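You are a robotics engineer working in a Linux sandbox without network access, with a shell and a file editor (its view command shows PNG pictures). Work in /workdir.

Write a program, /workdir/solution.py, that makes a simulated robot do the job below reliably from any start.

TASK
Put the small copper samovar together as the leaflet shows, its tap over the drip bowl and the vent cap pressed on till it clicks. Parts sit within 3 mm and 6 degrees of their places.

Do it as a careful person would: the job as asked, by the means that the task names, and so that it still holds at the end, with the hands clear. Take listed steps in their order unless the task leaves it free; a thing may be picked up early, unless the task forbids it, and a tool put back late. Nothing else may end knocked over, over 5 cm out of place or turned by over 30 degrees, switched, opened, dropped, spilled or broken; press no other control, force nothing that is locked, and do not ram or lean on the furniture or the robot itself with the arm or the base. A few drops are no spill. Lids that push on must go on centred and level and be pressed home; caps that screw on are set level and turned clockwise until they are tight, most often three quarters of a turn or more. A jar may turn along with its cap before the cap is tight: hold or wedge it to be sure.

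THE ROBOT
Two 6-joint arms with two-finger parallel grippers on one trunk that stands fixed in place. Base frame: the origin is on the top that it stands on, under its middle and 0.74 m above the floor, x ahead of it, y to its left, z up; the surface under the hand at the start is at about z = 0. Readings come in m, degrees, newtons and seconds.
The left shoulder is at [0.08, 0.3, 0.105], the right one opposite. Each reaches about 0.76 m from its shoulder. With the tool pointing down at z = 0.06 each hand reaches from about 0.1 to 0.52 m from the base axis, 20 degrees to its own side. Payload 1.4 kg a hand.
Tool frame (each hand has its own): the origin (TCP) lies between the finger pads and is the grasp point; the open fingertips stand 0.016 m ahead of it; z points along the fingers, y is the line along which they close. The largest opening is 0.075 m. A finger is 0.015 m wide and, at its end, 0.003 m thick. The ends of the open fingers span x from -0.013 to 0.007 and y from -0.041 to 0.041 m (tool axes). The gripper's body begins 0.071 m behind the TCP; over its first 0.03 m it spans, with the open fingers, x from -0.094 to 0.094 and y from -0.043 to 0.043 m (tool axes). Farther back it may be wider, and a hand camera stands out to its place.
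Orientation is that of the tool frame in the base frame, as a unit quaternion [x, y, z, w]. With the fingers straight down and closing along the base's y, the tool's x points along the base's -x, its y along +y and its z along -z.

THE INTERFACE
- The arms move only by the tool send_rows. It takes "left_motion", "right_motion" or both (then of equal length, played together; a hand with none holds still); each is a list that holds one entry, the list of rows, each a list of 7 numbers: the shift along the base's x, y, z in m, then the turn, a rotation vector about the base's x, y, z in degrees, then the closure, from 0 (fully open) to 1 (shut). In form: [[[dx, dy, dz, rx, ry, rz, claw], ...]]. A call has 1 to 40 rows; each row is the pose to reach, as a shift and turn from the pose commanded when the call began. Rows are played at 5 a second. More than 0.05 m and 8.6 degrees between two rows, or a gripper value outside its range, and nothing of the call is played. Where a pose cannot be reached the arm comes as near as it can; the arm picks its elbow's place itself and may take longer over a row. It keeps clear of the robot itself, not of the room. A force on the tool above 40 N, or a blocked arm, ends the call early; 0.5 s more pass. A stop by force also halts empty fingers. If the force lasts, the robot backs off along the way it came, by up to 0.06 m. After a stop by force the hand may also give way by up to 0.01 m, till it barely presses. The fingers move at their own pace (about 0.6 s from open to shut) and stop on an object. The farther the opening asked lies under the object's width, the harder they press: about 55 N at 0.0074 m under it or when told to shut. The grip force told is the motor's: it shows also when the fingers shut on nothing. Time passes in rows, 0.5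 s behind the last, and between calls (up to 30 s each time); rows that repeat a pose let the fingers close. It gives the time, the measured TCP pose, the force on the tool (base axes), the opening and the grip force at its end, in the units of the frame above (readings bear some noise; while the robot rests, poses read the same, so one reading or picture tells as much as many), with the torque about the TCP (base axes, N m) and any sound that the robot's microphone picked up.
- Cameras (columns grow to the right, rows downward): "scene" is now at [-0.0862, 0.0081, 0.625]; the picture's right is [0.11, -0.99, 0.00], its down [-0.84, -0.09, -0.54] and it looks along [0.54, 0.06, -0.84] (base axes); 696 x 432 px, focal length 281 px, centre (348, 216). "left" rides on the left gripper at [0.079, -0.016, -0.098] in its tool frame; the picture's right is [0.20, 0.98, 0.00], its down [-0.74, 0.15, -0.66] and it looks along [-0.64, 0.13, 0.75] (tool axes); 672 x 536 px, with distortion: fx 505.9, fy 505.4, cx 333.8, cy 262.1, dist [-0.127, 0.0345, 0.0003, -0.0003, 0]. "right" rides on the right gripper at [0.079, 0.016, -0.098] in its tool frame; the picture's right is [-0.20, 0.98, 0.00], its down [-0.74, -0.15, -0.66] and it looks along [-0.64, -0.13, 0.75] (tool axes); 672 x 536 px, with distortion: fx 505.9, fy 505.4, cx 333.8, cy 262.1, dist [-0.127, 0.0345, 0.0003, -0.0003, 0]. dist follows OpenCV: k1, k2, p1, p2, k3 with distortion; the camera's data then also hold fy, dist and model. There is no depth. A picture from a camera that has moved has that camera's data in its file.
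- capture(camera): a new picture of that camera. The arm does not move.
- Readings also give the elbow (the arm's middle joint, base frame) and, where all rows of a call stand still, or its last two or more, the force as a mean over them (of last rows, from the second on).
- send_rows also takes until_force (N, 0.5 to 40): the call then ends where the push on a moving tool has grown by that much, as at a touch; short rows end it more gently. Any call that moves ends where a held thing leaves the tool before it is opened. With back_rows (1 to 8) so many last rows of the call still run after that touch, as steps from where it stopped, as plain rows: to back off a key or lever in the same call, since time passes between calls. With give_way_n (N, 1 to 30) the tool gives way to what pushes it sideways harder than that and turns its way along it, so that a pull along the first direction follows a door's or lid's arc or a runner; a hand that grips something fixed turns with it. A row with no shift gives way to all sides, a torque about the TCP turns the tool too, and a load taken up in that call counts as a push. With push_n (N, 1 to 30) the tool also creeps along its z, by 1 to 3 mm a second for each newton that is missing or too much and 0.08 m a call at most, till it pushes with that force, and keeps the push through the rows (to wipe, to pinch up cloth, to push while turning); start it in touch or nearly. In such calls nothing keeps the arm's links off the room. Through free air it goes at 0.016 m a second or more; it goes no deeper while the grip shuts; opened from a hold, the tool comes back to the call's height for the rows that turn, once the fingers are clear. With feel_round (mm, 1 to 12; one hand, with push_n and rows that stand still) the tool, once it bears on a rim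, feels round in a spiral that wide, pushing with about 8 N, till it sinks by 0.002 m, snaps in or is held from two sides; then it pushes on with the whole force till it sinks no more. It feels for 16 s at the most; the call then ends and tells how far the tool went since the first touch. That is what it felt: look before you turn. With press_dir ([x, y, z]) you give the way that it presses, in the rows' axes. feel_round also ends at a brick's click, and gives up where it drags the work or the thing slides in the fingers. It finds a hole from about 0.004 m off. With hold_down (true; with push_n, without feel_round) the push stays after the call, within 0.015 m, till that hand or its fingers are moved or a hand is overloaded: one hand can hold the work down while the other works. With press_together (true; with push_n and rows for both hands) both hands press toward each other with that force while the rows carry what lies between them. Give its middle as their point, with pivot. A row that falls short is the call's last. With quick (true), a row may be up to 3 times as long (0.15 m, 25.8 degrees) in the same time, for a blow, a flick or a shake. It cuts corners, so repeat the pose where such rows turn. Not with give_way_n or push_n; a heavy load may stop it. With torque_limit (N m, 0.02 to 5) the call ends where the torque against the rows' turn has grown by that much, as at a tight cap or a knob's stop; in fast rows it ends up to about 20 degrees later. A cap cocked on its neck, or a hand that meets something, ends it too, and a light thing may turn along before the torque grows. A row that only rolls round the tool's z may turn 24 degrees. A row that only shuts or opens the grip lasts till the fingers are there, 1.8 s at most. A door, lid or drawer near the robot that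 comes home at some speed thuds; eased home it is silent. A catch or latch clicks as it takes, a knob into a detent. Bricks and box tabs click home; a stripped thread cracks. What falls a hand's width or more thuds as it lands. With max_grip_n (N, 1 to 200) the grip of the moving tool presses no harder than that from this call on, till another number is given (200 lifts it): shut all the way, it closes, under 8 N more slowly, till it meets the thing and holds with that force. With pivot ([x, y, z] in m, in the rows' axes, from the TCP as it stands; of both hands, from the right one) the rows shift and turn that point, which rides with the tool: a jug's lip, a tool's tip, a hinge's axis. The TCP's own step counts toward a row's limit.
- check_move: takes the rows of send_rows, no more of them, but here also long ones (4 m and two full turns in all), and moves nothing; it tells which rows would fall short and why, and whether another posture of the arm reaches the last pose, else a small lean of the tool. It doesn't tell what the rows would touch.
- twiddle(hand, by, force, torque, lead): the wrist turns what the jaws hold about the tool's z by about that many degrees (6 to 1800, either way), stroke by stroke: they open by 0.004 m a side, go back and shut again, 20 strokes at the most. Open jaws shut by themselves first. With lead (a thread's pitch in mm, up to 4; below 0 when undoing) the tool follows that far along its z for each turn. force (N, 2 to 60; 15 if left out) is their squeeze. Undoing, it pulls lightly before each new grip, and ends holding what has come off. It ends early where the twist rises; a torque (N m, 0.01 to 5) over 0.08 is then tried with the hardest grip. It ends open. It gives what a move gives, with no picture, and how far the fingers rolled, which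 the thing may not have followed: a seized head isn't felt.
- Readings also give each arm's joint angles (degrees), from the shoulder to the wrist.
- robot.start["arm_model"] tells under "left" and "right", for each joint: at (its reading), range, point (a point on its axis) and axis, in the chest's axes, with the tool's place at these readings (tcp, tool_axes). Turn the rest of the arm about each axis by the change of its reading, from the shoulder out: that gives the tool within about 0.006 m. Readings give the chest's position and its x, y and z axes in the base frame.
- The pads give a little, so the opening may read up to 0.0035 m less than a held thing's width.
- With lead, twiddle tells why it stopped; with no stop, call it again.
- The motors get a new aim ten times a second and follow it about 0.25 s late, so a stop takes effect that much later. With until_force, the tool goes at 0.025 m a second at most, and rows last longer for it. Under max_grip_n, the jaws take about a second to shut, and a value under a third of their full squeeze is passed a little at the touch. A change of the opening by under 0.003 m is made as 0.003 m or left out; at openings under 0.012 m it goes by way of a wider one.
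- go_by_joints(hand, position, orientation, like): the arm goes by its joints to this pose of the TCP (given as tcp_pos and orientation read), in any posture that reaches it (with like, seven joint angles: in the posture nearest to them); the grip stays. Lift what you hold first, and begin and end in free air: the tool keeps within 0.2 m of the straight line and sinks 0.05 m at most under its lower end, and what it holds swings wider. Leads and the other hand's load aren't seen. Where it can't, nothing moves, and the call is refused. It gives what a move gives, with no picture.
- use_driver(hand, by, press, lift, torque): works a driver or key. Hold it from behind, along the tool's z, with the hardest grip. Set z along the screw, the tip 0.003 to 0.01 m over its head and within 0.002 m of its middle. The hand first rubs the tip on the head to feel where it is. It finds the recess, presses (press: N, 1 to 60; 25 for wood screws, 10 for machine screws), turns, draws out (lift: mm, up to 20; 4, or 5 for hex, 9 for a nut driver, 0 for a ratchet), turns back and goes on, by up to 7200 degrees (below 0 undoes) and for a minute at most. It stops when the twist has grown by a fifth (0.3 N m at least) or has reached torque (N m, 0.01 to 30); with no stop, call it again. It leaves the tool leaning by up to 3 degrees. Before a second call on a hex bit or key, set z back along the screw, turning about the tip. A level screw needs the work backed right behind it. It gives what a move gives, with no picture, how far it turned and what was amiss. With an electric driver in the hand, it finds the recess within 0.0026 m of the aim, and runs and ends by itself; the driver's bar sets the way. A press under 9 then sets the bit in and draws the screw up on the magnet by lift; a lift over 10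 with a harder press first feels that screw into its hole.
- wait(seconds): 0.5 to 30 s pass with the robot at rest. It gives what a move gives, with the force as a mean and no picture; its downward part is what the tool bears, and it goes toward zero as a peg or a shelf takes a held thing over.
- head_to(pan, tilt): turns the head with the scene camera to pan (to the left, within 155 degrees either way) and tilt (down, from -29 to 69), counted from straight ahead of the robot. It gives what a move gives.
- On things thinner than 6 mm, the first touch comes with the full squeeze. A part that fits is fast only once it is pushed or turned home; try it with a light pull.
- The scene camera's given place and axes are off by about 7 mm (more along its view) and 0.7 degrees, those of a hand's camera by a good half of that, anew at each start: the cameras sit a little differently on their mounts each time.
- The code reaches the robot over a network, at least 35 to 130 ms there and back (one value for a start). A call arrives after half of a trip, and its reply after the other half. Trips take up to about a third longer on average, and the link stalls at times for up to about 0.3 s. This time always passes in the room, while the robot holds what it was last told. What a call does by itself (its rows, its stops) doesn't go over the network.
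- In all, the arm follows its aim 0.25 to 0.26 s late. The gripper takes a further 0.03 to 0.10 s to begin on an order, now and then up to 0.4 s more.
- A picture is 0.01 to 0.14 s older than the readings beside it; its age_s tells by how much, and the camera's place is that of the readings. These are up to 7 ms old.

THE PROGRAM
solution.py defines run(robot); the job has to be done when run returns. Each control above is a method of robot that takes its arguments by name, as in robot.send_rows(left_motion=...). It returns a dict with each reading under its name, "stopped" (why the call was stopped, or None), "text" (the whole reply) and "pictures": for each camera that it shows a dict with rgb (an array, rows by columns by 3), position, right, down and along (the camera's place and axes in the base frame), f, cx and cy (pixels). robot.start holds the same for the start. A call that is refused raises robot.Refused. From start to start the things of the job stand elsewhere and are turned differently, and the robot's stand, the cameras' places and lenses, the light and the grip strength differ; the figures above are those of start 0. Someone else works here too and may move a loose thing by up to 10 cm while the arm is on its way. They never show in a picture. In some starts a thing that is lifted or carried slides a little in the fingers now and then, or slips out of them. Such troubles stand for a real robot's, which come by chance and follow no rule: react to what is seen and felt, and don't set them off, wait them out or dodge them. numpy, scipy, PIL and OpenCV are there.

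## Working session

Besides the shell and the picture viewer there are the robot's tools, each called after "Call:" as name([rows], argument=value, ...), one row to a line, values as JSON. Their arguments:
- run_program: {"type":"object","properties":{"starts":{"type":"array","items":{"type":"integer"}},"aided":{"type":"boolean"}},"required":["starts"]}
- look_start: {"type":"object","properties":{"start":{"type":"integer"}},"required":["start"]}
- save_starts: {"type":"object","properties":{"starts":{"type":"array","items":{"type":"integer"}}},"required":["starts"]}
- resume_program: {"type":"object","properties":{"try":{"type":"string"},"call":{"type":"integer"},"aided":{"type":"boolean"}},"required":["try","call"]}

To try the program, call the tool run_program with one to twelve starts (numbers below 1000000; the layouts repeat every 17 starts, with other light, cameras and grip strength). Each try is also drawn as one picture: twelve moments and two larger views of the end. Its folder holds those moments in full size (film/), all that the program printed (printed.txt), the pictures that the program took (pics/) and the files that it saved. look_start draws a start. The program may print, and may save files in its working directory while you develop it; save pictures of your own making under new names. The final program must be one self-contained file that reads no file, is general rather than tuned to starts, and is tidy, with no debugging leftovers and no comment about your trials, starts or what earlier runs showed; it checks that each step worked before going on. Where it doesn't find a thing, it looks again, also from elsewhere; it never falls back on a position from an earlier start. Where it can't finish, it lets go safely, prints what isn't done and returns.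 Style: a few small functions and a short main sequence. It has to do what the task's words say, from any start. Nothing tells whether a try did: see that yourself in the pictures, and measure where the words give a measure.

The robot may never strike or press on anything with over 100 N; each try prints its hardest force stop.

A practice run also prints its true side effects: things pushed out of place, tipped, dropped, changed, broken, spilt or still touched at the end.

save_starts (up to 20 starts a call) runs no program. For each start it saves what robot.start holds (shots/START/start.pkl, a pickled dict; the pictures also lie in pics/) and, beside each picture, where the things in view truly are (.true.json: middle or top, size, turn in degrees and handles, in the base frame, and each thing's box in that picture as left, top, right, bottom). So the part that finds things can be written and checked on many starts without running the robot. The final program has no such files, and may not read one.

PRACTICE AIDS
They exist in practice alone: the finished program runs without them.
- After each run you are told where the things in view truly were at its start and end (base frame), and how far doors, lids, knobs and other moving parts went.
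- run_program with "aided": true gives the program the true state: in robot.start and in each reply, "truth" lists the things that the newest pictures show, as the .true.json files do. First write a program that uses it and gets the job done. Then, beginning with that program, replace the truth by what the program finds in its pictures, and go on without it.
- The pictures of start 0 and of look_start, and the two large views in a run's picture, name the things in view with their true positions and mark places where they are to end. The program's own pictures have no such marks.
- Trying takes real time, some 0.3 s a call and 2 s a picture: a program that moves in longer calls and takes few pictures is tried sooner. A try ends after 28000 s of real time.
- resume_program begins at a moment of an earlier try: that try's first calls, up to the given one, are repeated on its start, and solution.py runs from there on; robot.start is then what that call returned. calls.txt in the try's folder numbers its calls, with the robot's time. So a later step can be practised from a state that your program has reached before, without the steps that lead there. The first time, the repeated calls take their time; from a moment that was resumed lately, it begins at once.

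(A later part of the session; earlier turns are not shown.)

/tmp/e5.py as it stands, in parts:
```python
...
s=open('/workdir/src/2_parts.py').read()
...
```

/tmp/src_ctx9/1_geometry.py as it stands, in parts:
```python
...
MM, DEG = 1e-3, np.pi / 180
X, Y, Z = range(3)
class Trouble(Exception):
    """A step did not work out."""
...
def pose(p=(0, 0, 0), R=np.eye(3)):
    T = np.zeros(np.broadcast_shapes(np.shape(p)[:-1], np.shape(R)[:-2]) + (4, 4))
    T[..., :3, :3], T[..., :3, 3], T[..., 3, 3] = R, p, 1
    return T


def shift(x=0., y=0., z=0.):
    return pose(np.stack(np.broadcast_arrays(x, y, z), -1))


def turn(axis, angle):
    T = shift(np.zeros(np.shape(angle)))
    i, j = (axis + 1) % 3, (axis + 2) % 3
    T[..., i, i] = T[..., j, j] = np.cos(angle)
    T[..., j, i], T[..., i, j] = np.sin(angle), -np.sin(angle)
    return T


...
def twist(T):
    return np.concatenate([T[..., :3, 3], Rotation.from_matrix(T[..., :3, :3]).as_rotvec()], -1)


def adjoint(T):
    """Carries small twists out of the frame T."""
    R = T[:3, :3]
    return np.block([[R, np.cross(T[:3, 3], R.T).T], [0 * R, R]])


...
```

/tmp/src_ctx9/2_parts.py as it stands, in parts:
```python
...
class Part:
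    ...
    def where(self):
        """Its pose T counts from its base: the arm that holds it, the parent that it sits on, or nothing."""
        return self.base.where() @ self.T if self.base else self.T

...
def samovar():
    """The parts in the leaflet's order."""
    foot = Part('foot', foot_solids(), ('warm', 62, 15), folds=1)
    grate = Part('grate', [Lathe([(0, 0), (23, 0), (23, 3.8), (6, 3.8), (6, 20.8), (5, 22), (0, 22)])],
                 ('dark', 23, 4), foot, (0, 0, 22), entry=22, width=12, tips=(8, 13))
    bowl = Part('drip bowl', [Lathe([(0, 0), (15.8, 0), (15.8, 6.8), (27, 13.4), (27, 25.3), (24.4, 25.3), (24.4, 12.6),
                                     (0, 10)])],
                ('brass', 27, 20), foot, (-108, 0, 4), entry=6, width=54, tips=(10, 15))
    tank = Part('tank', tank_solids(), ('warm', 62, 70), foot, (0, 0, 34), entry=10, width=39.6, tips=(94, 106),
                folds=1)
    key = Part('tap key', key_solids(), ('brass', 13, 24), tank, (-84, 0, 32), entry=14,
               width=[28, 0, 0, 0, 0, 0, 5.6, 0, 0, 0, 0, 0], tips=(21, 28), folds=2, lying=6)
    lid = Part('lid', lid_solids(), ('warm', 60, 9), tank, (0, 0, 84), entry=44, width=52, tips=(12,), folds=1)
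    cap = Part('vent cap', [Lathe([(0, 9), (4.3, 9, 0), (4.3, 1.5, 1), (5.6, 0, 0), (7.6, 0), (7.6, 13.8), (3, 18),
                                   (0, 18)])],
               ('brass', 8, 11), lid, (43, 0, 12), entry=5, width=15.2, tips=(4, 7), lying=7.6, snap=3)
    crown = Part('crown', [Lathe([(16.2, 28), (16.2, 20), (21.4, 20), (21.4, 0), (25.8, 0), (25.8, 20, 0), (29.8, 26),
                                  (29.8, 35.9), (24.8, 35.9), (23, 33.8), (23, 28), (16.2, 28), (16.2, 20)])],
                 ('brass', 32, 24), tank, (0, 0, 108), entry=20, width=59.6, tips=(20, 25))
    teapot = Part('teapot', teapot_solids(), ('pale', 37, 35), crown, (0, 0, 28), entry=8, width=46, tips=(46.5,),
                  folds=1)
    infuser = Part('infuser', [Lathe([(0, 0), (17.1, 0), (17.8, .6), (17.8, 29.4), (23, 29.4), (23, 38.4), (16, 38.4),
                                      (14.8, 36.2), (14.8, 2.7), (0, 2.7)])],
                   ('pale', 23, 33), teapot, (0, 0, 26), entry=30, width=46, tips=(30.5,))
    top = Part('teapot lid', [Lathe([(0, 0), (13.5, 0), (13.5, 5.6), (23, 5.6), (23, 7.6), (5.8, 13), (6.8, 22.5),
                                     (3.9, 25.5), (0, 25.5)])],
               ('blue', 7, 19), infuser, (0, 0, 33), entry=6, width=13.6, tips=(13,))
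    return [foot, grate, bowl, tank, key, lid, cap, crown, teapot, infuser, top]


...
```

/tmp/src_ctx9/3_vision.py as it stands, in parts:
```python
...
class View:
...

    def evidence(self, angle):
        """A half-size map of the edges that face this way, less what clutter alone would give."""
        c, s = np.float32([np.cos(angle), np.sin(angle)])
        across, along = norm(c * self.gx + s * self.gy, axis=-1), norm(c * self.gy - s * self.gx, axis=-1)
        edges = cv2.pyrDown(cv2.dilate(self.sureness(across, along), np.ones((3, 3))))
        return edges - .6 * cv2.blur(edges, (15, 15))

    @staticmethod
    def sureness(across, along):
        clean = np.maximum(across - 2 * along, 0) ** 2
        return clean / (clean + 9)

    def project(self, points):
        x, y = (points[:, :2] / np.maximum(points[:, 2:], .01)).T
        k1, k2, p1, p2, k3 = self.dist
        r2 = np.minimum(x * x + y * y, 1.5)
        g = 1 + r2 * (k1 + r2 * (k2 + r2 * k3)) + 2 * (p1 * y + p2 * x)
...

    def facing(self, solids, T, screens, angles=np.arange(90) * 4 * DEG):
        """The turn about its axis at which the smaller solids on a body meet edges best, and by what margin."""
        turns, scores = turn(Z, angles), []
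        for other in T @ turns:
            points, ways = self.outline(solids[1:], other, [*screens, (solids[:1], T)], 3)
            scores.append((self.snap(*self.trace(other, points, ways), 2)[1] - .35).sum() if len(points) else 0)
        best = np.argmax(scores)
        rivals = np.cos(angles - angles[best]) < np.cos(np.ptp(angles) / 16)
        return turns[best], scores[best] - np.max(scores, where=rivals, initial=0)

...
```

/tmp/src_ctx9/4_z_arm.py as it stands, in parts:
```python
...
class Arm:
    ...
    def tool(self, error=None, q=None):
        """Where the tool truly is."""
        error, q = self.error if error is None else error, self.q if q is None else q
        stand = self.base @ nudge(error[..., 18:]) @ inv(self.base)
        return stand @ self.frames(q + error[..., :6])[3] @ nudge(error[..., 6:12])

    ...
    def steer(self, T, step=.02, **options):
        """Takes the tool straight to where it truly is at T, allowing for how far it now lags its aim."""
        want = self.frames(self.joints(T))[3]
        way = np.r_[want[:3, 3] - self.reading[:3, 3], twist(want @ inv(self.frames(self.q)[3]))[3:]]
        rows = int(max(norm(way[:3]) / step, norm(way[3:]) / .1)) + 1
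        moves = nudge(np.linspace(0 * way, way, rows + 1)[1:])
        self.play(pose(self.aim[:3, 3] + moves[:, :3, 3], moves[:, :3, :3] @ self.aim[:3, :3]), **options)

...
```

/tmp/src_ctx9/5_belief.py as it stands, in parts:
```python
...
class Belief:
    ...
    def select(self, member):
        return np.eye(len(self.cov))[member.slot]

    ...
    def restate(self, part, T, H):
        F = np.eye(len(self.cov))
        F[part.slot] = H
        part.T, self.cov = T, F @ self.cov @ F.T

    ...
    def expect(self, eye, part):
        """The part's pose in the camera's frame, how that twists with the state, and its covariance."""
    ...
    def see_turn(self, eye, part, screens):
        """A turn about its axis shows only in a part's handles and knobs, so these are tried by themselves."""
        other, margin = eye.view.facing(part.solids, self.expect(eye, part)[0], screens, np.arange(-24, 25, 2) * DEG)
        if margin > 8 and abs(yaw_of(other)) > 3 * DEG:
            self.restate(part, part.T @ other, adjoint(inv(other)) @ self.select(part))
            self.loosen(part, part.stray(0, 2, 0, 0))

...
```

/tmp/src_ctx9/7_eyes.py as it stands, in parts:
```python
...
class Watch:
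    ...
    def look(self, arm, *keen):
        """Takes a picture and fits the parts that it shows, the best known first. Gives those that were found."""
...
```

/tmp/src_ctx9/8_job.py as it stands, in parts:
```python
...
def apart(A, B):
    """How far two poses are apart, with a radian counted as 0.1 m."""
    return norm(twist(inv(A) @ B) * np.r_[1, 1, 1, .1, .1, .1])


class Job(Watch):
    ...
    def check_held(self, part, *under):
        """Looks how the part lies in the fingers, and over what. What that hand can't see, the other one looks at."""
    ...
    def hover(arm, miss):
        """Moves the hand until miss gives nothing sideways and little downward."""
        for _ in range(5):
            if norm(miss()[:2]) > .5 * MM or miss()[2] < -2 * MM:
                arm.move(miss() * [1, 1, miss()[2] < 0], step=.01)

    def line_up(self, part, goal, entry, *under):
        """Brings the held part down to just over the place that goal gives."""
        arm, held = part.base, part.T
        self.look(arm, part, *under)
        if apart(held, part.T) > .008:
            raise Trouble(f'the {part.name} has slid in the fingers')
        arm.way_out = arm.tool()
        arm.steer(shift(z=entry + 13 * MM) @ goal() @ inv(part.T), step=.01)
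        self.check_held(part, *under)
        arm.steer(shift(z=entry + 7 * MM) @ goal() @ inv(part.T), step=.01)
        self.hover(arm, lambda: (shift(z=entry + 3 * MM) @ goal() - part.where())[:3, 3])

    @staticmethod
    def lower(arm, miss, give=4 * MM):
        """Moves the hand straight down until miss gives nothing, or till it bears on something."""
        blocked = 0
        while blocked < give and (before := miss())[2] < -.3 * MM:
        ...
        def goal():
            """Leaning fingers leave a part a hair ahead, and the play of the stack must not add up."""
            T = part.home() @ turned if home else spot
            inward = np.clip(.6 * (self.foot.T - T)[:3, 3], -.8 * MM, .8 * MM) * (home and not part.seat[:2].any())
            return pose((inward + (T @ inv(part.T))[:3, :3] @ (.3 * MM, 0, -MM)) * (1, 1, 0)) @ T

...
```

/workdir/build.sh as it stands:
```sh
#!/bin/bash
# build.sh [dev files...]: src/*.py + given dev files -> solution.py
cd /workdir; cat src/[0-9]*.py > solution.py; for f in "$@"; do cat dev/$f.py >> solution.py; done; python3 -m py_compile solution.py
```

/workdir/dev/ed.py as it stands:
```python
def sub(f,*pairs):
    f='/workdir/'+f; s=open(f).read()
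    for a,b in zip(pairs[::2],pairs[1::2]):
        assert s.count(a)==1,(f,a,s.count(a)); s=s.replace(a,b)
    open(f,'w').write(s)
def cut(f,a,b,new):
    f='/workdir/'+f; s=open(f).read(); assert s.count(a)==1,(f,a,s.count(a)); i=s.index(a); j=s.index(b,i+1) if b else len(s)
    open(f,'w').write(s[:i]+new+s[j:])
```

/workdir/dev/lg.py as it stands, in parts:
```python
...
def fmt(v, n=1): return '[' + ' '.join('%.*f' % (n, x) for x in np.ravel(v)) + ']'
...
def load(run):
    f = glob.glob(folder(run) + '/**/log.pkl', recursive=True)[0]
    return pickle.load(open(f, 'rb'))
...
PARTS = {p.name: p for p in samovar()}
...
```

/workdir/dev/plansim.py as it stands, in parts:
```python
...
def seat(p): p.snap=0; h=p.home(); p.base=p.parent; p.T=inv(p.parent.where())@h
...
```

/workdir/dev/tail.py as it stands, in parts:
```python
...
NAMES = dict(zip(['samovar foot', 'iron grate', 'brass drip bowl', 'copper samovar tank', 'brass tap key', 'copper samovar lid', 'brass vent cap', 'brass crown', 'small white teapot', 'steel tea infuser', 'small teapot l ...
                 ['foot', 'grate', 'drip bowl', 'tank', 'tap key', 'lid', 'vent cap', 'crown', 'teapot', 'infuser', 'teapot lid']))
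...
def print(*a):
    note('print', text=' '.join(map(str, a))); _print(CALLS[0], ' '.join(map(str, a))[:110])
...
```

```bash
cd /workdir/dev && export OMP_NUM_THREADS=1 && cat > /tmp/fa.py <<'E'
import pickle,numpy as np
D=pickle.load(open('/tmp/f1.pkl','rb'))+pickle.load(open('/tmp/f2.pkl','rb'))
for base in (.35,.3,.25,.2):
  print('base',base)
  for part in ('tank','lid','teapot'):
    for eye in ('hand','scene'):
      for seated in (False,True):
        R=[d for d in D if d[3]==part and (d[2]=='scene')==(eye=='scene') and d[5]==seated]
        if not R: continue
        m=np.array([(lambda s:s[:9].max()-s[9:].max())(d[8][:,0]-base*d[8][:,1]) for d in R])
        print('  ',part,eye,'seated' if seated else 'loose ',len(m),np.round(np.percentile(m,[0,2,10,25,50,75,90]),1))
E
python3 /tmp/fa.py
```

```text
base 0.35
   tank hand loose  158 [-2.5 -1.2 -0.6 -0.  10.3 43.3 69.8]
   tank hand seated 230 [-5.8 -0.9 -0.   0.  11.4 28.  48.5]
   tank scene loose  24 [ 4.1  4.6 10.1 13.  15.3 18.3 21.1]
   tank scene seated 15 [1.3 1.4 2.8 5.5 5.8 6.  6.3]
   lid hand loose  288 [-3.4 -0.5  1.   4.5  7.  10.8 15.4]
   lid hand seated 171 [-1.8 -1.6 -0.5  0.   4.3  8.5 12. ]
   lid scene loose  48 [0.6 0.7 1.  1.5 2.1 2.9 3.9]
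   lid scene seated 3 [2.4 2.4 2.4 2.4 2.5 2.5 2.6]
   teapot hand loose  219 [-4.4 -0.   9.6 25.1 42.6 75.2 96.7]
   teapot hand seated 124 [ 0.   8.9 20.1 28.6 42.5 57.  71.7]
   teapot scene loose  32 [ 3.5  4.8  8.1 12.4 12.9 14.4 16.7]
base 0.3
   tank hand loose  158 [-3.9 -1.2 -0.6 -0.  10.9 43.4 68.9]
   tank hand seated 230 [-9.  -0.6 -0.   0.  11.8 29.5 55.5]
   tank scene loose  24 [ 6.6  7.1 12.6 15.1 16.9 19.2 20.2]
   tank scene seated 15 [2.3 2.4 2.6 2.7 2.9 3.  3.8]
   lid hand loose  288 [-2.8 -0.6  1.1  4.1  6.5 10.  14.1]
   lid hand seated 171 [-1.9 -1.6 -0.6  0.   3.4  7.5 13.2]
   lid scene loose  48 [0.6 0.7 1.  1.5 2.1 3.  3.9]
   lid scene seated 3 [1.9 1.9 1.9 1.9 2.  2.  2.1]
   teapot hand loose  219 [-3.5  0.  10.5 24.7 42.3 75.2 97.2]
   teapot hand seated 124 [ 0.   9.2 20.5 30.2 43.5 57.  72.6]
   teapot scene loose  32 [ 3.5  4.8  8.1 12.2 12.6 14.2 16.5]
base 0.25
   tank hand loose  158 [-5.3 -1.2 -0.6 -0.   9.4 45.7 70.5]
   tank hand seated 230 [-14.9  -1.3  -0.    0.   10.8  34.1  60.9]
   tank scene loose  24 [ 9.1  9.5 12.1 15.4 19.1 20.3 21.4]
   tank scene seated 15 [-0.7 -0.6 -0.4 -0.3 -0.1  0.7  4.2]
   lid hand loose  288 [-2.1 -0.6  1.1  3.9  6.2  9.4 13.6]
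   lid hand seated 171 [-2.  -1.7 -0.6  0.   2.6  6.3 13.7]
   lid scene loose  48 [0.6 0.7 1.  1.5 2.1 3.  3.9]
   lid scene seated 3 [1.4 1.4 1.4 1.4 1.5 1.5 1.6]
   teapot hand loose  219 [-2.6  0.  10.5 24.9 42.7 74.5 98.1]
   teapot hand seated 124 [ 0.   9.  21.6 29.8 43.9 57.  73.3]
   teapot scene loose  32 [ 3.5  4.9  8.1 11.9 12.3 14.  16.2]
base 0.2
   tank hand loose  158 [-6.7 -1.2 -0.6 -0.   9.8 47.1 72.3]
   tank hand seated 230 [-20.8  -1.6  -0.    0.   10.4  37.8  67.4]
   tank scene loose  24 [ 8.8 10.1 12.3 17.6 20.4 22.2 24. ]
   tank scene seated 15 [-3.8 -3.7 -3.5 -3.4 -3.2 -2.4  5.5]
   lid hand loose  288 [-1.5 -0.7  0.6  3.3  5.6  9.3 12.5]
   lid hand seated 171 [-2.6 -2.  -0.7  0.   1.8  5.1 14.4]
   lid scene loose  48 [0.6 0.7 1.  1.5 2.1 3.  3.9]
   lid scene seated 3 [0.9 0.9 0.9 0.9 1.  1.  1.1]
   teapot hand loose  219 [-1.7  0.   9.8 24.9 42.9 75.  98.9]
   teapot hand seated 124 [ 0.   7.7 22.3 31.3 44.5 56.9 73.8]
   teapot scene loose  32 [ 3.5  4.9  8.3 11.6 12.  13.8 16. ]
```

```bash
cd /workdir/dev && export OMP_NUM_THREADS=1 && cat > /tmp/fa.py <<'E'
import pickle,numpy as np
D=pickle.load(open('/tmp/f1.pkl','rb'))+pickle.load(open('/tmp/f2.pkl','rb'))
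sc=lambda d,b=.35:d[8][:,0]-b*d[8][:,1]
for d in D:
    if d[0].endswith('1024') and d[3]=='tank' and d[1]<160: print(d[1],d[2],np.round(sc(d),0),d[8][4,1],d[8][13,1])
# wrong picks in a full search, by step
for part in ('tank','lid','teapot'):
  R=[d for d in D if d[3]==part and d[2]!='scene' and not d[4] and not d[5]]
  for step in (4,2,1):
    m=np.array([sc(d)[:9][k::step].max()-sc(d)[9:][k::step].max() for d in R for k in range(step)])
    print(part,step,'wrong %.3f right %.3f'%((m<-4).mean(),(m>4).mean()),round(m.min(),1))
for run in sorted({d[0] for d in D}):
  for part in ('lid','tank'):
    print(run,part,' '.join('%s%.0f'%('h'*d[4],sc(d)[13]*-1+sc(d)[:9].max()) for d in D if d[0]==run and d[3]==part and not d[5])[-110:])
E
python3 /tmp/fa.py
```

```text
42 left [ 13.  56. 113. 110.  55.  15.  -8. -32. -42.  34.  62.  78.  78.  63.
  35.  11.  -3.  -7.] 354.0 230.0
42 left [-15.   1.  29.  86. 124.  78.  34.   6. -21.   8.  23.  46.  73.  80.
  71.  50.  25.   4.] 345.0 222.0
63 scene [ 1. 12. 23. 29. 36. 35. 30. 19. 13.  3. 10. 17. 19. 22. 23. 21. 16. 13.] 132.0 78.0
70 scene [ 1. 13. 23. 28. 36. 35. 29. 16. 12.  2. 11. 16. 19. 23. 22. 20. 13. 11.] 132.0 78.0
82 scene [ 1. 14. 21. 29. 38. 36. 31. 18. 12.  2. 12. 15. 18. 23. 23. 21. 14. 12.] 132.0 78.0
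84 left [-40. -26.  -4.  42. 105.  45.   0. -12. -29.  -3.   6.  22.  45.  59.
  49.  27.  12.  -1.] 320.0 171.0
86 left [-11.  -2.  10.  31.  41.  39.  22.  13.   6.  -1.   6.  14.  28.  31.
  28.  21.  16.  12.] 189.0 133.0
125 right [-2. -1. -1. -1. -1. -0.  1.  1. -1. -2. -1. -1. -1. -1. -0.  1.  1. -1.] 7.0 7.0
143 left [-32. -21. -21.  35.  71.   2. -34. -36. -48. -35. -36. -32. -14.   1.
 -26. -37. -37. -34.] 299.0 247.0
145 left [-38. -30. -37.  16.  82.   9. -38. -34. -52. -34. -34. -34. -18.   5.
 -14. -33. -32. -31.] 319.0 243.0
150 left [-47. -30. -51.  -3. 101. -14. -52. -36. -58. -35. -25. -38. -26.   7.
 -30. -38. -26. -34.] 262.0 162.0
153 left [-43. -31. -37.  25.  96. -13. -28. -32. -45. -34. -33. -34. -19.   5.
 -21. -27. -23. -26.] 259.0 181.0
155 left [-41. -31. -38.  13. 100.  -4. -31. -29. -43. -20. -20. -23. -16.  13.
 -15. -26. -19. -25.] 258.0 180.0
157 right [-18. -13.  -5.  13.  32.  38.  25.   6.  -2. -37. -32. -23.  -9.   9.
  10.  -3. -19. -28.] 169.0 217.0
tank 4 wrong 0.060 right 0.541 -26.7
tank 2 wrong 0.000 right 0.625 -3.3
tank 1 wrong 0.000 right 0.663 -2.5
lid 4 wrong 0.000 right 0.725 -3.4
lid 2 wrong 0.000 right 0.735 -3.4
lid 1 wrong 0.000 right 0.747 -3.4
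teapot 4 wrong 0.017 right 0.881 -22.7
teapot 2 wrong 0.009 right 0.911 -5.5
teapot 1 wrong 0.006 right 0.920 -4.4
027_start55 lid 13 3 3 9 0 3 5 6 6 8 6 7 12 8 6 6 9 2 8 19 20 h12 h18 h17
027_start55 tank 45 33 14 3 0 40 43 22 -0 -1 h0 h-1 h-1 h51
027_start59 lid 7 6 2 10 3 1 6 2 2 11 1 -0 5 3 6 9 8 6 8 7 8 10 17 23 h16 h19 h18
027_start59 tank 101 84 21 19 20 5 0 h0 h-0 h-0 h12
027_start60 lid 8 7 5 7 7 4 1 4 5 1 8 1 3 8 5 6 11 6 10 5 8 11 0 21 26 h21 h20 h21
027_start60 tank 48 37 5 8 26 22 33 4 45 31 -0 -0 h-1 h-1 h-0 h5
027_start62 lid 12 10 2 2 4 5 5 6 7 7 6 8 1 5 6 5 8 7 8 7 8 11 -0 6 16 25 h19 h22 h22
027_start62 tank 40 20 12 42 44 44 30 31 7 -0 -0 h-1 h-1 h-0 h41
027_start65 lid 16 7 8 2 3 11 12 12 9 9 9 8 8 6 3 0 6 6 9 2 6 6 22 9 h19 h11 h16
027_start65 tank 103 68 19 56 11 56 85 112 h131 h138 h139 85 -0 0 45 51 -0 0 h-1 h-1 h-1 h60
029_start1003 lid 10 6 2 1 -1 2 14 13 10 10 1 7 7 7 15 11 h12 h13 h13
029_start1003 tank 47 36 21 -2 20 1 -0 h0 h0 h0 h27
040_start1020 lid 12 10 1 1 -3 1 0 17 15 12 7 5 1 4 1 2 4 6 8 0 7 7 7 5 19 9 h12 h15 h14
040_start1020 tank 39 31 24 23 2 15 25 -0 0 h-0 h0 h0 h36
040_start1021 lid 18 9 4 9 3 3 5 6 7 12 8 9 7 5 7 7 12 15 h11 h12 h12
040_start1021 tank 45 44 35 25 16 40 48 52 21 3 36 -0 -1 h1 h0 h0 -0 0 0 h-1 h-1 h-1 h34
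040_start1022 lid 10 6 1 2 9 11 2 5 5 4 4 5 4 6 8 5 14 26 h38 h22 h23
040_start1022 tank 73 71 18 53 56 47 -0 -0 h-1 h-1 h-0 h43
040_start1023 lid 12 6 14 7 4 8 6 7 7 8 0 6 3 4 1 6 2 3 -1 5 14 14 h13 h13 h12 h14 h14
040_start1023 tank 94 70 17 16 15 16 16 16 3 5 5 2 -0 -1 h0 h0 h0 h42
040_start1024 lid  3 1 3 2 8 4 3 3 1 1 12 9 7 11 1 5 3 3 4 3 6 2 -0 4 6 2 3 4 9 7 4 4 3 3 6 1 -0 2 1 9 0 5 2 11 10 11 4 4 3 3 -1
040_start1024 tank 50 44 13 13 15 46 10 2 70 77 h93 h92 h87 h29
040_start1025 lid 6 6 0 3 4 10 7 3 4 12 12 9 9 6 7 5 2 10 -0 10 13 15 h13 h12 h12
040_start1025 tank 62 52 12 11 10 0 44 -0 -0 h-1 h0 h-0 h35
```

```bash
cd /workdir; ls -ld --time-style=full-iso runs/040* | awk '{print $7,$9}'; cat dev/ed.py; cd dev; python3 lg.py 040_start1020 all 90 102 | grep -v facing | cut -c1-170; python3 lg.py 040_start1020 all 168 186 | grep -E "key|>|print" | cut -c1-170
```

```text
06:37:14.287008718 runs/040_start1020
06:35:25.183004116 runs/040_start1021
06:34:29.971001787 runs/040_start1022
06:36:30.695006879 runs/040_start1023
07:17:18.163110109 runs/040_start1024
06:37:00.343008130 runs/040_start1025
def sub(f,*pairs):
    f='/workdir/'+f; s=open(f).read()
    for a,b in zip(pairs[::2],pairs[1::2]):
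        assert s.count(a)==1,(f,a,s.count(a)); s=s.replace(a,b)
    open(f,'w').write(s)
def cut(f,a,b,new):
    f='/workdir/'+f; s=open(f).read(); assert s.count(a)==1,(f,a,s.count(a)); i=s.index(a); j=s.index(b,i+1) if b else len(s)
    open(f,'w').write(s[:i]+new+s[j:])
90  see l foot  ok 0.65/0.67 inn [-0.4 -0.2 -0.2] [0 0 0]  e-t [-5.7 4.4 -0.3] tilt 0/0 yaw 0/0
90  see l drip bowl HELD ok 0.65/0.65 inn [-0.0 -0.2 0.4] [-0 0 -0]  e-t [-6.6 3.9 0.9] tilt 0/1
90  see l grate  ok 0.55 inn [-0.1 0.0 0.1] [-0 0 0]  e-t [-5.5 4.4 -1.1] tilt 0/0
91  play l tool [289.6 115.2 44.7] lag [0.9 2.7 0.3] [0.3 -0.4 -0.5] F [-0.2 0.0 2.1] open 51.8 load [286.4 114.2 22.4] tilt 0.2
92  play l tool [289.3 115.0 41.2] lag [0.8 2.8 0.2] [0.3 -0.4 -0.5] F [0.0 -0.7 1.9] open 51.8 load [286.1 114.0 18.9] tilt 0.2
93  play l tool [289.1 114.4 36.4] lag [0.5 2.2 0.5] [0.3 -0.4 -0.4] F [-0.5 -0.2 1.6] open 51.8 load [285.9 113.4 14.1] tilt 0.2
94  play l tool [289.0 114.1 34.0] lag [0.2 1.7 2.2] [-0.1 -0.1 -0.3] F [-0.2 0.2 6.5] open 51.8 load [285.7 112.9 11.8] tilt 0.7
95  play l tool [288.5 113.6 33.8] lag [-0.6 0.6 4.0] [-0.4 0.1 -0.1] F [5.0 -0.7 10.4] open 51.8 load [285.1 112.3 11.6] tilt 1.1
96  play l tool [288.4 113.9 33.3] lag [-1.4 -0.0 5.5] [-0.8 0.3 0.2] F [6.2 -1.2 14.0] open 51.8 load [284.9 112.4 11.1] tilt 1.5
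96 >let_go left
97  play l tool [287.8 114.2 34.8] lag [-2.0 0.3 7.0] [-0.8 0.4 0.2] F [0.0 0.7 -0.8] open 63.8 
98  play l tool [304.2 117.5 89.7] lag [1.5 -1.7 -0.2] [-0.5 0.1 0.2] F [0.2 -1.7 -3.4] open 63.8 
98 >verify left
99  see l foot  ok 0.75 inn [-0.7 1.2 0.9] [0 -0 0]  e-t [-6.0 5.1 -0.3] tilt 0/0 yaw 0/0
99  see l grate  ok 0.66 inn [-0.2 -0.1 0.4] [0 0 0]  e-t [-5.8 5.1 -1.0] tilt 0/0
99  see l drip bowl  ok 0.60/0.64 inn [0.5 -1.4 2.8] [-2 -0 -0] MOVED e-t [-6.5 4.7 1.4] tilt 2/0
99 >inspect drip bowl
100  play l tool [282.1 111.7 143.4] lag [1.1 -2.3 -0.6] [-0.5 0.3 0.3] F [-1.0 1.2 -2.9] open 63.8 
101  see l foot  ok 0.74 inn [0.2 -2.1 -0.0] [-0 -0 -0]  e-t [-6.3 4.8 -0.3] tilt 0/0 yaw 0/0
101  see l tank  ok 0.61 inn [-0.4 -0.3 0.2] [0 -0 0]  e-t [-6.3 5.5 -0.3] tilt 0/0 yaw -105/-105
101  see l lid  ok 0.77 inn [-1.0 0.1 -0.9] [0 0 -0]  e-t [-5.2 4.5 -0.8] tilt 0/0 yaw 0/0
101  see l drip bowl  ok 0.67/0.67 inn [-0.0 0.0 -0.2] [0 0 0]  e-t [-6.7 4.2 1.2] tilt 2/0
101  see l grate  ok 0.68 inn [0.1 -0.2 0.1] [-0 -0 -0]  e-t [-5.9 4.5 -1.0] tilt 0/0
101  see l tap key  FAIL 0.00 inn [0.0 0.0 0.0] [-0 0 0]  e-t [-5.2 5.0 -0.4] tilt 0/0 yaw 19/19
101 print {'text': 'Trying again: the drip bowl does not sit on its place.'}
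101 >pick drip bowl
102  play l tool [262.4 127.0 98.9] lag [-1.7 -0.0 -0.4] [-0.1 0.9 0.3] F [4.3 -3.9 2.7] open 66.9 
168  see r tap key HELD ok 0.51/0.54 inn [-1.0 -0.1 0.3] [-1 0 1]  e-t [-7.5 3.6 -0.3] tilt 1/2 yaw 1/-3
174 >let_go right
176 >verify right
177  see r tap key  ok 0.45/0.50 inn [-2.2 0.7 0.5] [-0 0 -2]  e-t [-7.8 3.0 -0.4] tilt 0/0 yaw -2/-8
179  see r tap key  ok 0.47/0.50 inn [0.5 -0.1 -0.2] [-0 -0 -2]  e-t [-7.5 3.0 -0.4] tilt 0/0 yaw -4/-8
182  see r tap key  ok 0.57/0.60 inn [1.0 -0.7 -0.0] [0 -0 -3]  e-t [-6.6 3.1 -0.8] tilt 0/0 yaw -6/-8
184  see r tap key  ok 0.54/0.55 inn [-0.3 -0.7 0.2] [-0 -0 -1]  e-t [-6.8 3.2 -0.8] tilt 0/0 yaw -7/-8
184 print {'text': 'Trying again: the tap key does not sit on its place.'}
184 >pick tap key
186  see r tap key  ok 0.58/0.59 inn [-0.1 -1.0 0.6] [-0 0 -0]  e-t [-7.0 3.1 -0.8] tilt 0/0 yaw -7/-8
```

```bash
cd /workdir/dev && export OMP_NUM_THREADS=1 && cat > seat.py <<'E'
from lg import *
from collections import defaultdict
R=defaultdict(list); Z=defaultdict(list)
for d in sorted(sum([glob.glob('/workdir/runs/%s*'%a) for a in sys.argv[1:]],[])):
    if not glob.glob(d+'/**/log.pkl',recursive=True): continue
    L=load(d); last={}; tr={}
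    for e in L:
        if e[0]=='note' and e[2]=='see' and e[3]['seated'] and e[3]['ok'] and e[3]['part']!='foot': last[e[3]['part']]=e[3]
        if e[0]=='call':
            for t in e[4].get('truth') or []: tr[NAMES.get(t['name'],t['name'])]=t
    if not tr or tr['teapot lid']['centre'][2]<.24: continue
    for n,s in last.items():
        R[n].append(twist(inv(pose(PARTS[n].seat))@s['T'])[:5]*[1e3,1e3,1e3,57,57]); Z[n].append(tr[n]['foot_top_z'][0]-tr[PARTS[n].parent.name]['foot_top_z'][0]-PARTS[n].seat[2])
for n in R: print(n,len(R[n]),'est-seat mean',fmt(np.mean(R[n],0)),'sd',fmt(np.std(R[n],0)),'true-seat z',fmt(np.array(Z[n])*1e3,0))
E
python3 seat.py 040 027 029
```

```text
grate 12 est-seat mean [-0.8 -0.0 0.0 -0.0 -0.0] sd [0.4 0.5 0.2 0.1 0.0] true-seat z [0 0 0 0 0 0 0 0 0 0 0 0]
drip bowl 12 est-seat mean [-0.0 -0.0 0.4 0.0 -0.1] sd [0.4 0.3 0.5 0.1 0.2] true-seat z [1 1 1 1 1 1 1 1 1 1 1 1]
tank 12 est-seat mean [-0.0 0.0 -0.2 -0.0 0.1] sd [0.5 0.3 0.1 0.1 0.1] true-seat z [0 0 0 0 0 0 0 0 0 0 0 0]
tap key 12 est-seat mean [0.1 -0.2 -0.4 -0.0 0.1] sd [0.2 0.3 0.2 0.1 0.1] true-seat z [-0 -0 -0 -0 -0 -0 -0 -0 -0 -0 -0 -0]
lid 12 est-seat mean [0.6 -0.4 0.2 0.0 -0.1] sd [0.7 0.4 0.1 0.0 0.1] true-seat z [-0 -0 -0 -0 -0 -0 -0 -0 -0 -0 -0 -0]
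vent cap 12 est-seat mean [0.0 0.0 -2.4 -0.0 0.1] sd [0.2 0.1 0.6 0.0 0.1] true-seat z [-2 -2 -2 -2 -2 -2 -2 -2 -2 -2 -2 -2]
crown 12 est-seat mean [-0.3 -0.1 -0.3 -0.0 -0.1] sd [0.4 0.4 0.1 0.1 0.1] true-seat z [-0 -0 -0 -0 -0 -0 -0 -0 -0 -0 -0 -0]
teapot 12 est-seat mean [0.2 -0.3 0.6 -0.0 -0.0] sd [0.5 0.5 0.1 0.1 0.1] true-seat z [-0 -0 -0 -0 -0 -0 -0 -0 -0 -0 -0 -0]
infuser 12 est-seat mean [0.2 -0.1 -0.1 -0.0 -0.0] sd [0.5 0.5 0.1 0.1 0.1] true-seat z [0 0 0 0 0 0 0 0 0 0 0 0]
teapot lid 12 est-seat mean [-0.1 -0.1 -0.2 -0.0 -0.1] sd [0.3 0.4 0.1 0.1 0.1] true-seat z [-0 -0 -0 -0 -0 -0 -0 -0 -0 -0 -0 -0]
```

```bash
cd /workdir/dev && python3 - <<'E'
from ed import *
sub('src/2_parts.py',"(-108, 0, 4), entry=6,","(-108, 0, 4.8), entry=5,","lying=7.6, snap=3)","lying=7.6, snap=2.4)")
sub('src/3_vision.py',
'''    def facing(self, solids, T, screens, angles=np.arange(90) * 4 * DEG):
        """The turn about its axis at which the smaller solids on a body meet edges best, and by what margin."""
''','''    def facing(self, solids, T, screens, angles=np.arange(0, 360, 2) * DEG, alike=21 * DEG):
        """The turn about its axis at which the smaller solids on a body meet edges best, and its lead on all unlike."""
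''',
"np.cos(np.ptp(angles) / 16)","np.cos(alike)")
sub('src/5_belief.py',
'''        other, margin = eye.view.facing(part.solids, self.expect(eye, part)[0], screens, np.arange(-24, 25, 2) * DEG)
''','''        angles = np.r_[-24:25:2, 180] * DEG
        other, margin = eye.view.facing(part.solids, self.expect(eye, part)[0], screens, angles, 3 * DEG)
''')
cut('src/8_job.py','    def line_up(','    @staticmethod\n    def lower',
'''    def line_up(self, part, goal, entry, *under):
        """Brings the held part down to just over the place that goal gives."""
        def descend(height):
            if apart(planned, goal() @ inv(part.T)) > .012:
                raise Trouble(f'the {part.name} or its place has shifted')
            arm.steer(shift(z=entry + height) @ goal() @ inv(part.T), step=.01)

        arm, planned = part.base, goal() @ inv(part.T)
        self.look(arm, part, *under)
        arm.way_out = arm.tool()
        descend(13 * MM)
        self.check_held(part, *under)
        descend(7 * MM)
        self.hover(arm, lambda: (shift(z=entry + 3 * MM) @ goal() - part.where())[:3, 3])

''')
E
cd .. && ./build.sh && awk 'length>120 {print FILENAME": "FNR}' src/*.py; grep -n "facing" dev/tail.py; cat dev/rig.sh dev/state.py dev/x_rest.py dev/resume.py | head -120
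```

```text
31:_locate, _see, _facing = View.locate, Belief.see, View.facing
36:def facing(self, *a):
37:    r = _facing(self, *a); note('facing', margin=round(float(r[1]), 1), yaw=round(float(yaw_of(r[0]) / DEG))); return r
38:View.facing = facing
#!/bin/bash
# rig.sh STATEGLOB experiment... : builds the resume program with all matching states
cd /workdir; g=$1; shift
python3 -c "
import base64,zlib,glob,pickle
print('\nSTATE =', base64.b64encode(zlib.compress(pickle.dumps([pickle.load(open(f,'rb')) for f in glob.glob('dev/states/*$g*')]))))" > dev/_state.py
./build.sh tail _state resume "$@"; ls dev/states/*$g* | xargs -n1 basename | tr '\n' ' '
"""state.py RUN TAG[:part] ... : replays a logged run offline and dumps the Job's numeric state at those notes"""
import sys, glob, pickle, os, numpy as np, cv2
run = sorted(glob.glob('/workdir/runs/*%s*' % sys.argv[1]))[-1]
L = pickle.load(open(run + '/log.pkl', 'rb')); calls = [e for e in L if e[0] == 'call']
wanted = {}
for spec in sys.argv[2:]:
    if '@' in spec: wanted[int(spec.split('@')[1])] = spec.split('@')[0]; continue
    tag, _, part = spec.partition(':')
    n = [e[1] for e in L if e[0] == 'note' and e[2] == '>' + tag and (not part or e[3]['part'] == part)]
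    for k in n if part else n[:1]: wanted[k] = tag + part.replace(' ', '')
G = {}; exec(open(run + '/solution.py').read().split('# ================= development only')[0], G)
def full(r):
    r = dict(r); r['pictures'] = {c: dict(p, rgb=cv2.imdecode(p['rgb'], 1)) for c, p in r['pictures'].items()}; return r
class Stop(BaseException): pass
def dump(job):
    names = {id(a): a.name for a in job.arms + job.parts}
    return dict(cov=job.belief.cov, tray=job.planner.tray, head=job.head.error,
        arms=[dict({k: getattr(a, k) for k in 'error aim gap span way_out mount q_seen q reading opening'.split()}, load=a.load and a.load.name) for a in job.arms],
        parts=[dict({k: getattr(p, k, False) for k in 'T sure missed flat fast seat snap failed'.split()}, base=names.get(id(p.base))) for p in job.parts],
        start=dict(calls[0][4], pictures={c: dict(p, rgb=np.zeros((16, 16, 3), np.uint8)) for c, p in calls[0][4]['pictures'].items()}))
class Fake:
    Refused = KeyError
    def __init__(s): s.start, s.n = full(calls[0][4]), 0
    def __getattr__(s, name):
        def call(**kw):
            if s.n in wanted:
                f = '/workdir/dev/states/%s_%s_%d.pkl' % (os.path.basename(run), wanted.pop(s.n), s.n); pickle.dump(SNAP[0], open(f, 'wb')); print(f)
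                if not wanted: raise Stop
            s.n += 1; e = calls[s.n]; assert e[2] == name, (s.n, e[2], name)
            for k in kw:
                if k.endswith('motion'): assert np.allclose(kw[k], e[3][k], atol=2e-3), (s.n, abs(np.subtract(kw[k], e[3][k])).max())
            return full(e[4])
        return call
SNAP = [None]; fake = Fake()
for name in {w.split(':')[0].split('@')[0] for w in sys.argv[2:]}:
    def wrap(old):
        def new(self, *a, **k):
            if fake.n in wanted: SNAP[0] = pickle.loads(pickle.dumps(dump(self)))
            return old(self, *a, **k)
        return new
    setattr(G['Job'], name, wrap(getattr(G['Job'], name)))
os.makedirs('/workdir/dev/states', exist_ok=True)
try: G['run'](fake)
except Stop: pass

def experiment(job):
    cap, key = job.parts[6], job.parts[4]
    if cap.seated:
        job.belief.jostle(cap, 2.5); job.arms[0].sounds = 'snap'; job.verify(job.arms[0], cap); job.inspect(cap.parent); job.audit(); last = 7
    else:
        job.belief.forget(key, key.T, key.stray(.6, 4, .3, .3), key.parent); last = 4
        try: job.verify(job.arms[1], key)
        except Trouble as t: print(t)
    while job.undone()[0] in job.parts[:last + 1]:
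        job.put_on(job.undone()[0]); job.audit()
    job.finish()

# ---- resume rig
import base64, zlib
def restore(robot):
    S = min(pickle.loads(zlib.decompress(base64.b64decode(STATE))), key=lambda S: sum(norm(a['reading'][:3, 3] - robot.start[n + '_tcp_pos']) for a, n in zip(S['arms'], ('left', 'right'))))
    now = robot.start; robot.start = S['start']; job = Job(robot); robot.start = now
    by = {a.name: a for a in job.arms + job.parts}
    job.belief.cov, job.planner.tray, job.head.error = S['cov'], S['tray'], S['head']
    for a, d in zip(job.arms, S['arms']):
        vars(a).update(d); a.load = by.get(d['load']); a.reply = now
    for p, d in zip(job.parts, S['parts']):
        vars(p).update(d); p.base = by.get(d['base'])
    return job
def _run(robot):
    experiment(restore(robot))
```

```bash
cd /workdir && cat > dev/x_flip.py <<'E'

_ready = Job.get_ready
def get_ready(self):
    _ready(self)
    if int(self.robot.start['left_tcp_pos'][2] * 1e4) % 2:
        print('FLIPPED')
        for i in (3, 5, 8):
            p = self.parts[i]; o = turn(Z, np.pi)
            if p.T is not None: self.belief.restate(p, p.T @ o, adjoint(inv(o)) @ self.belief.select(p))
Job.get_ready = get_ready
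E
./build.sh tail x_flip
```

```text
(no output)
```

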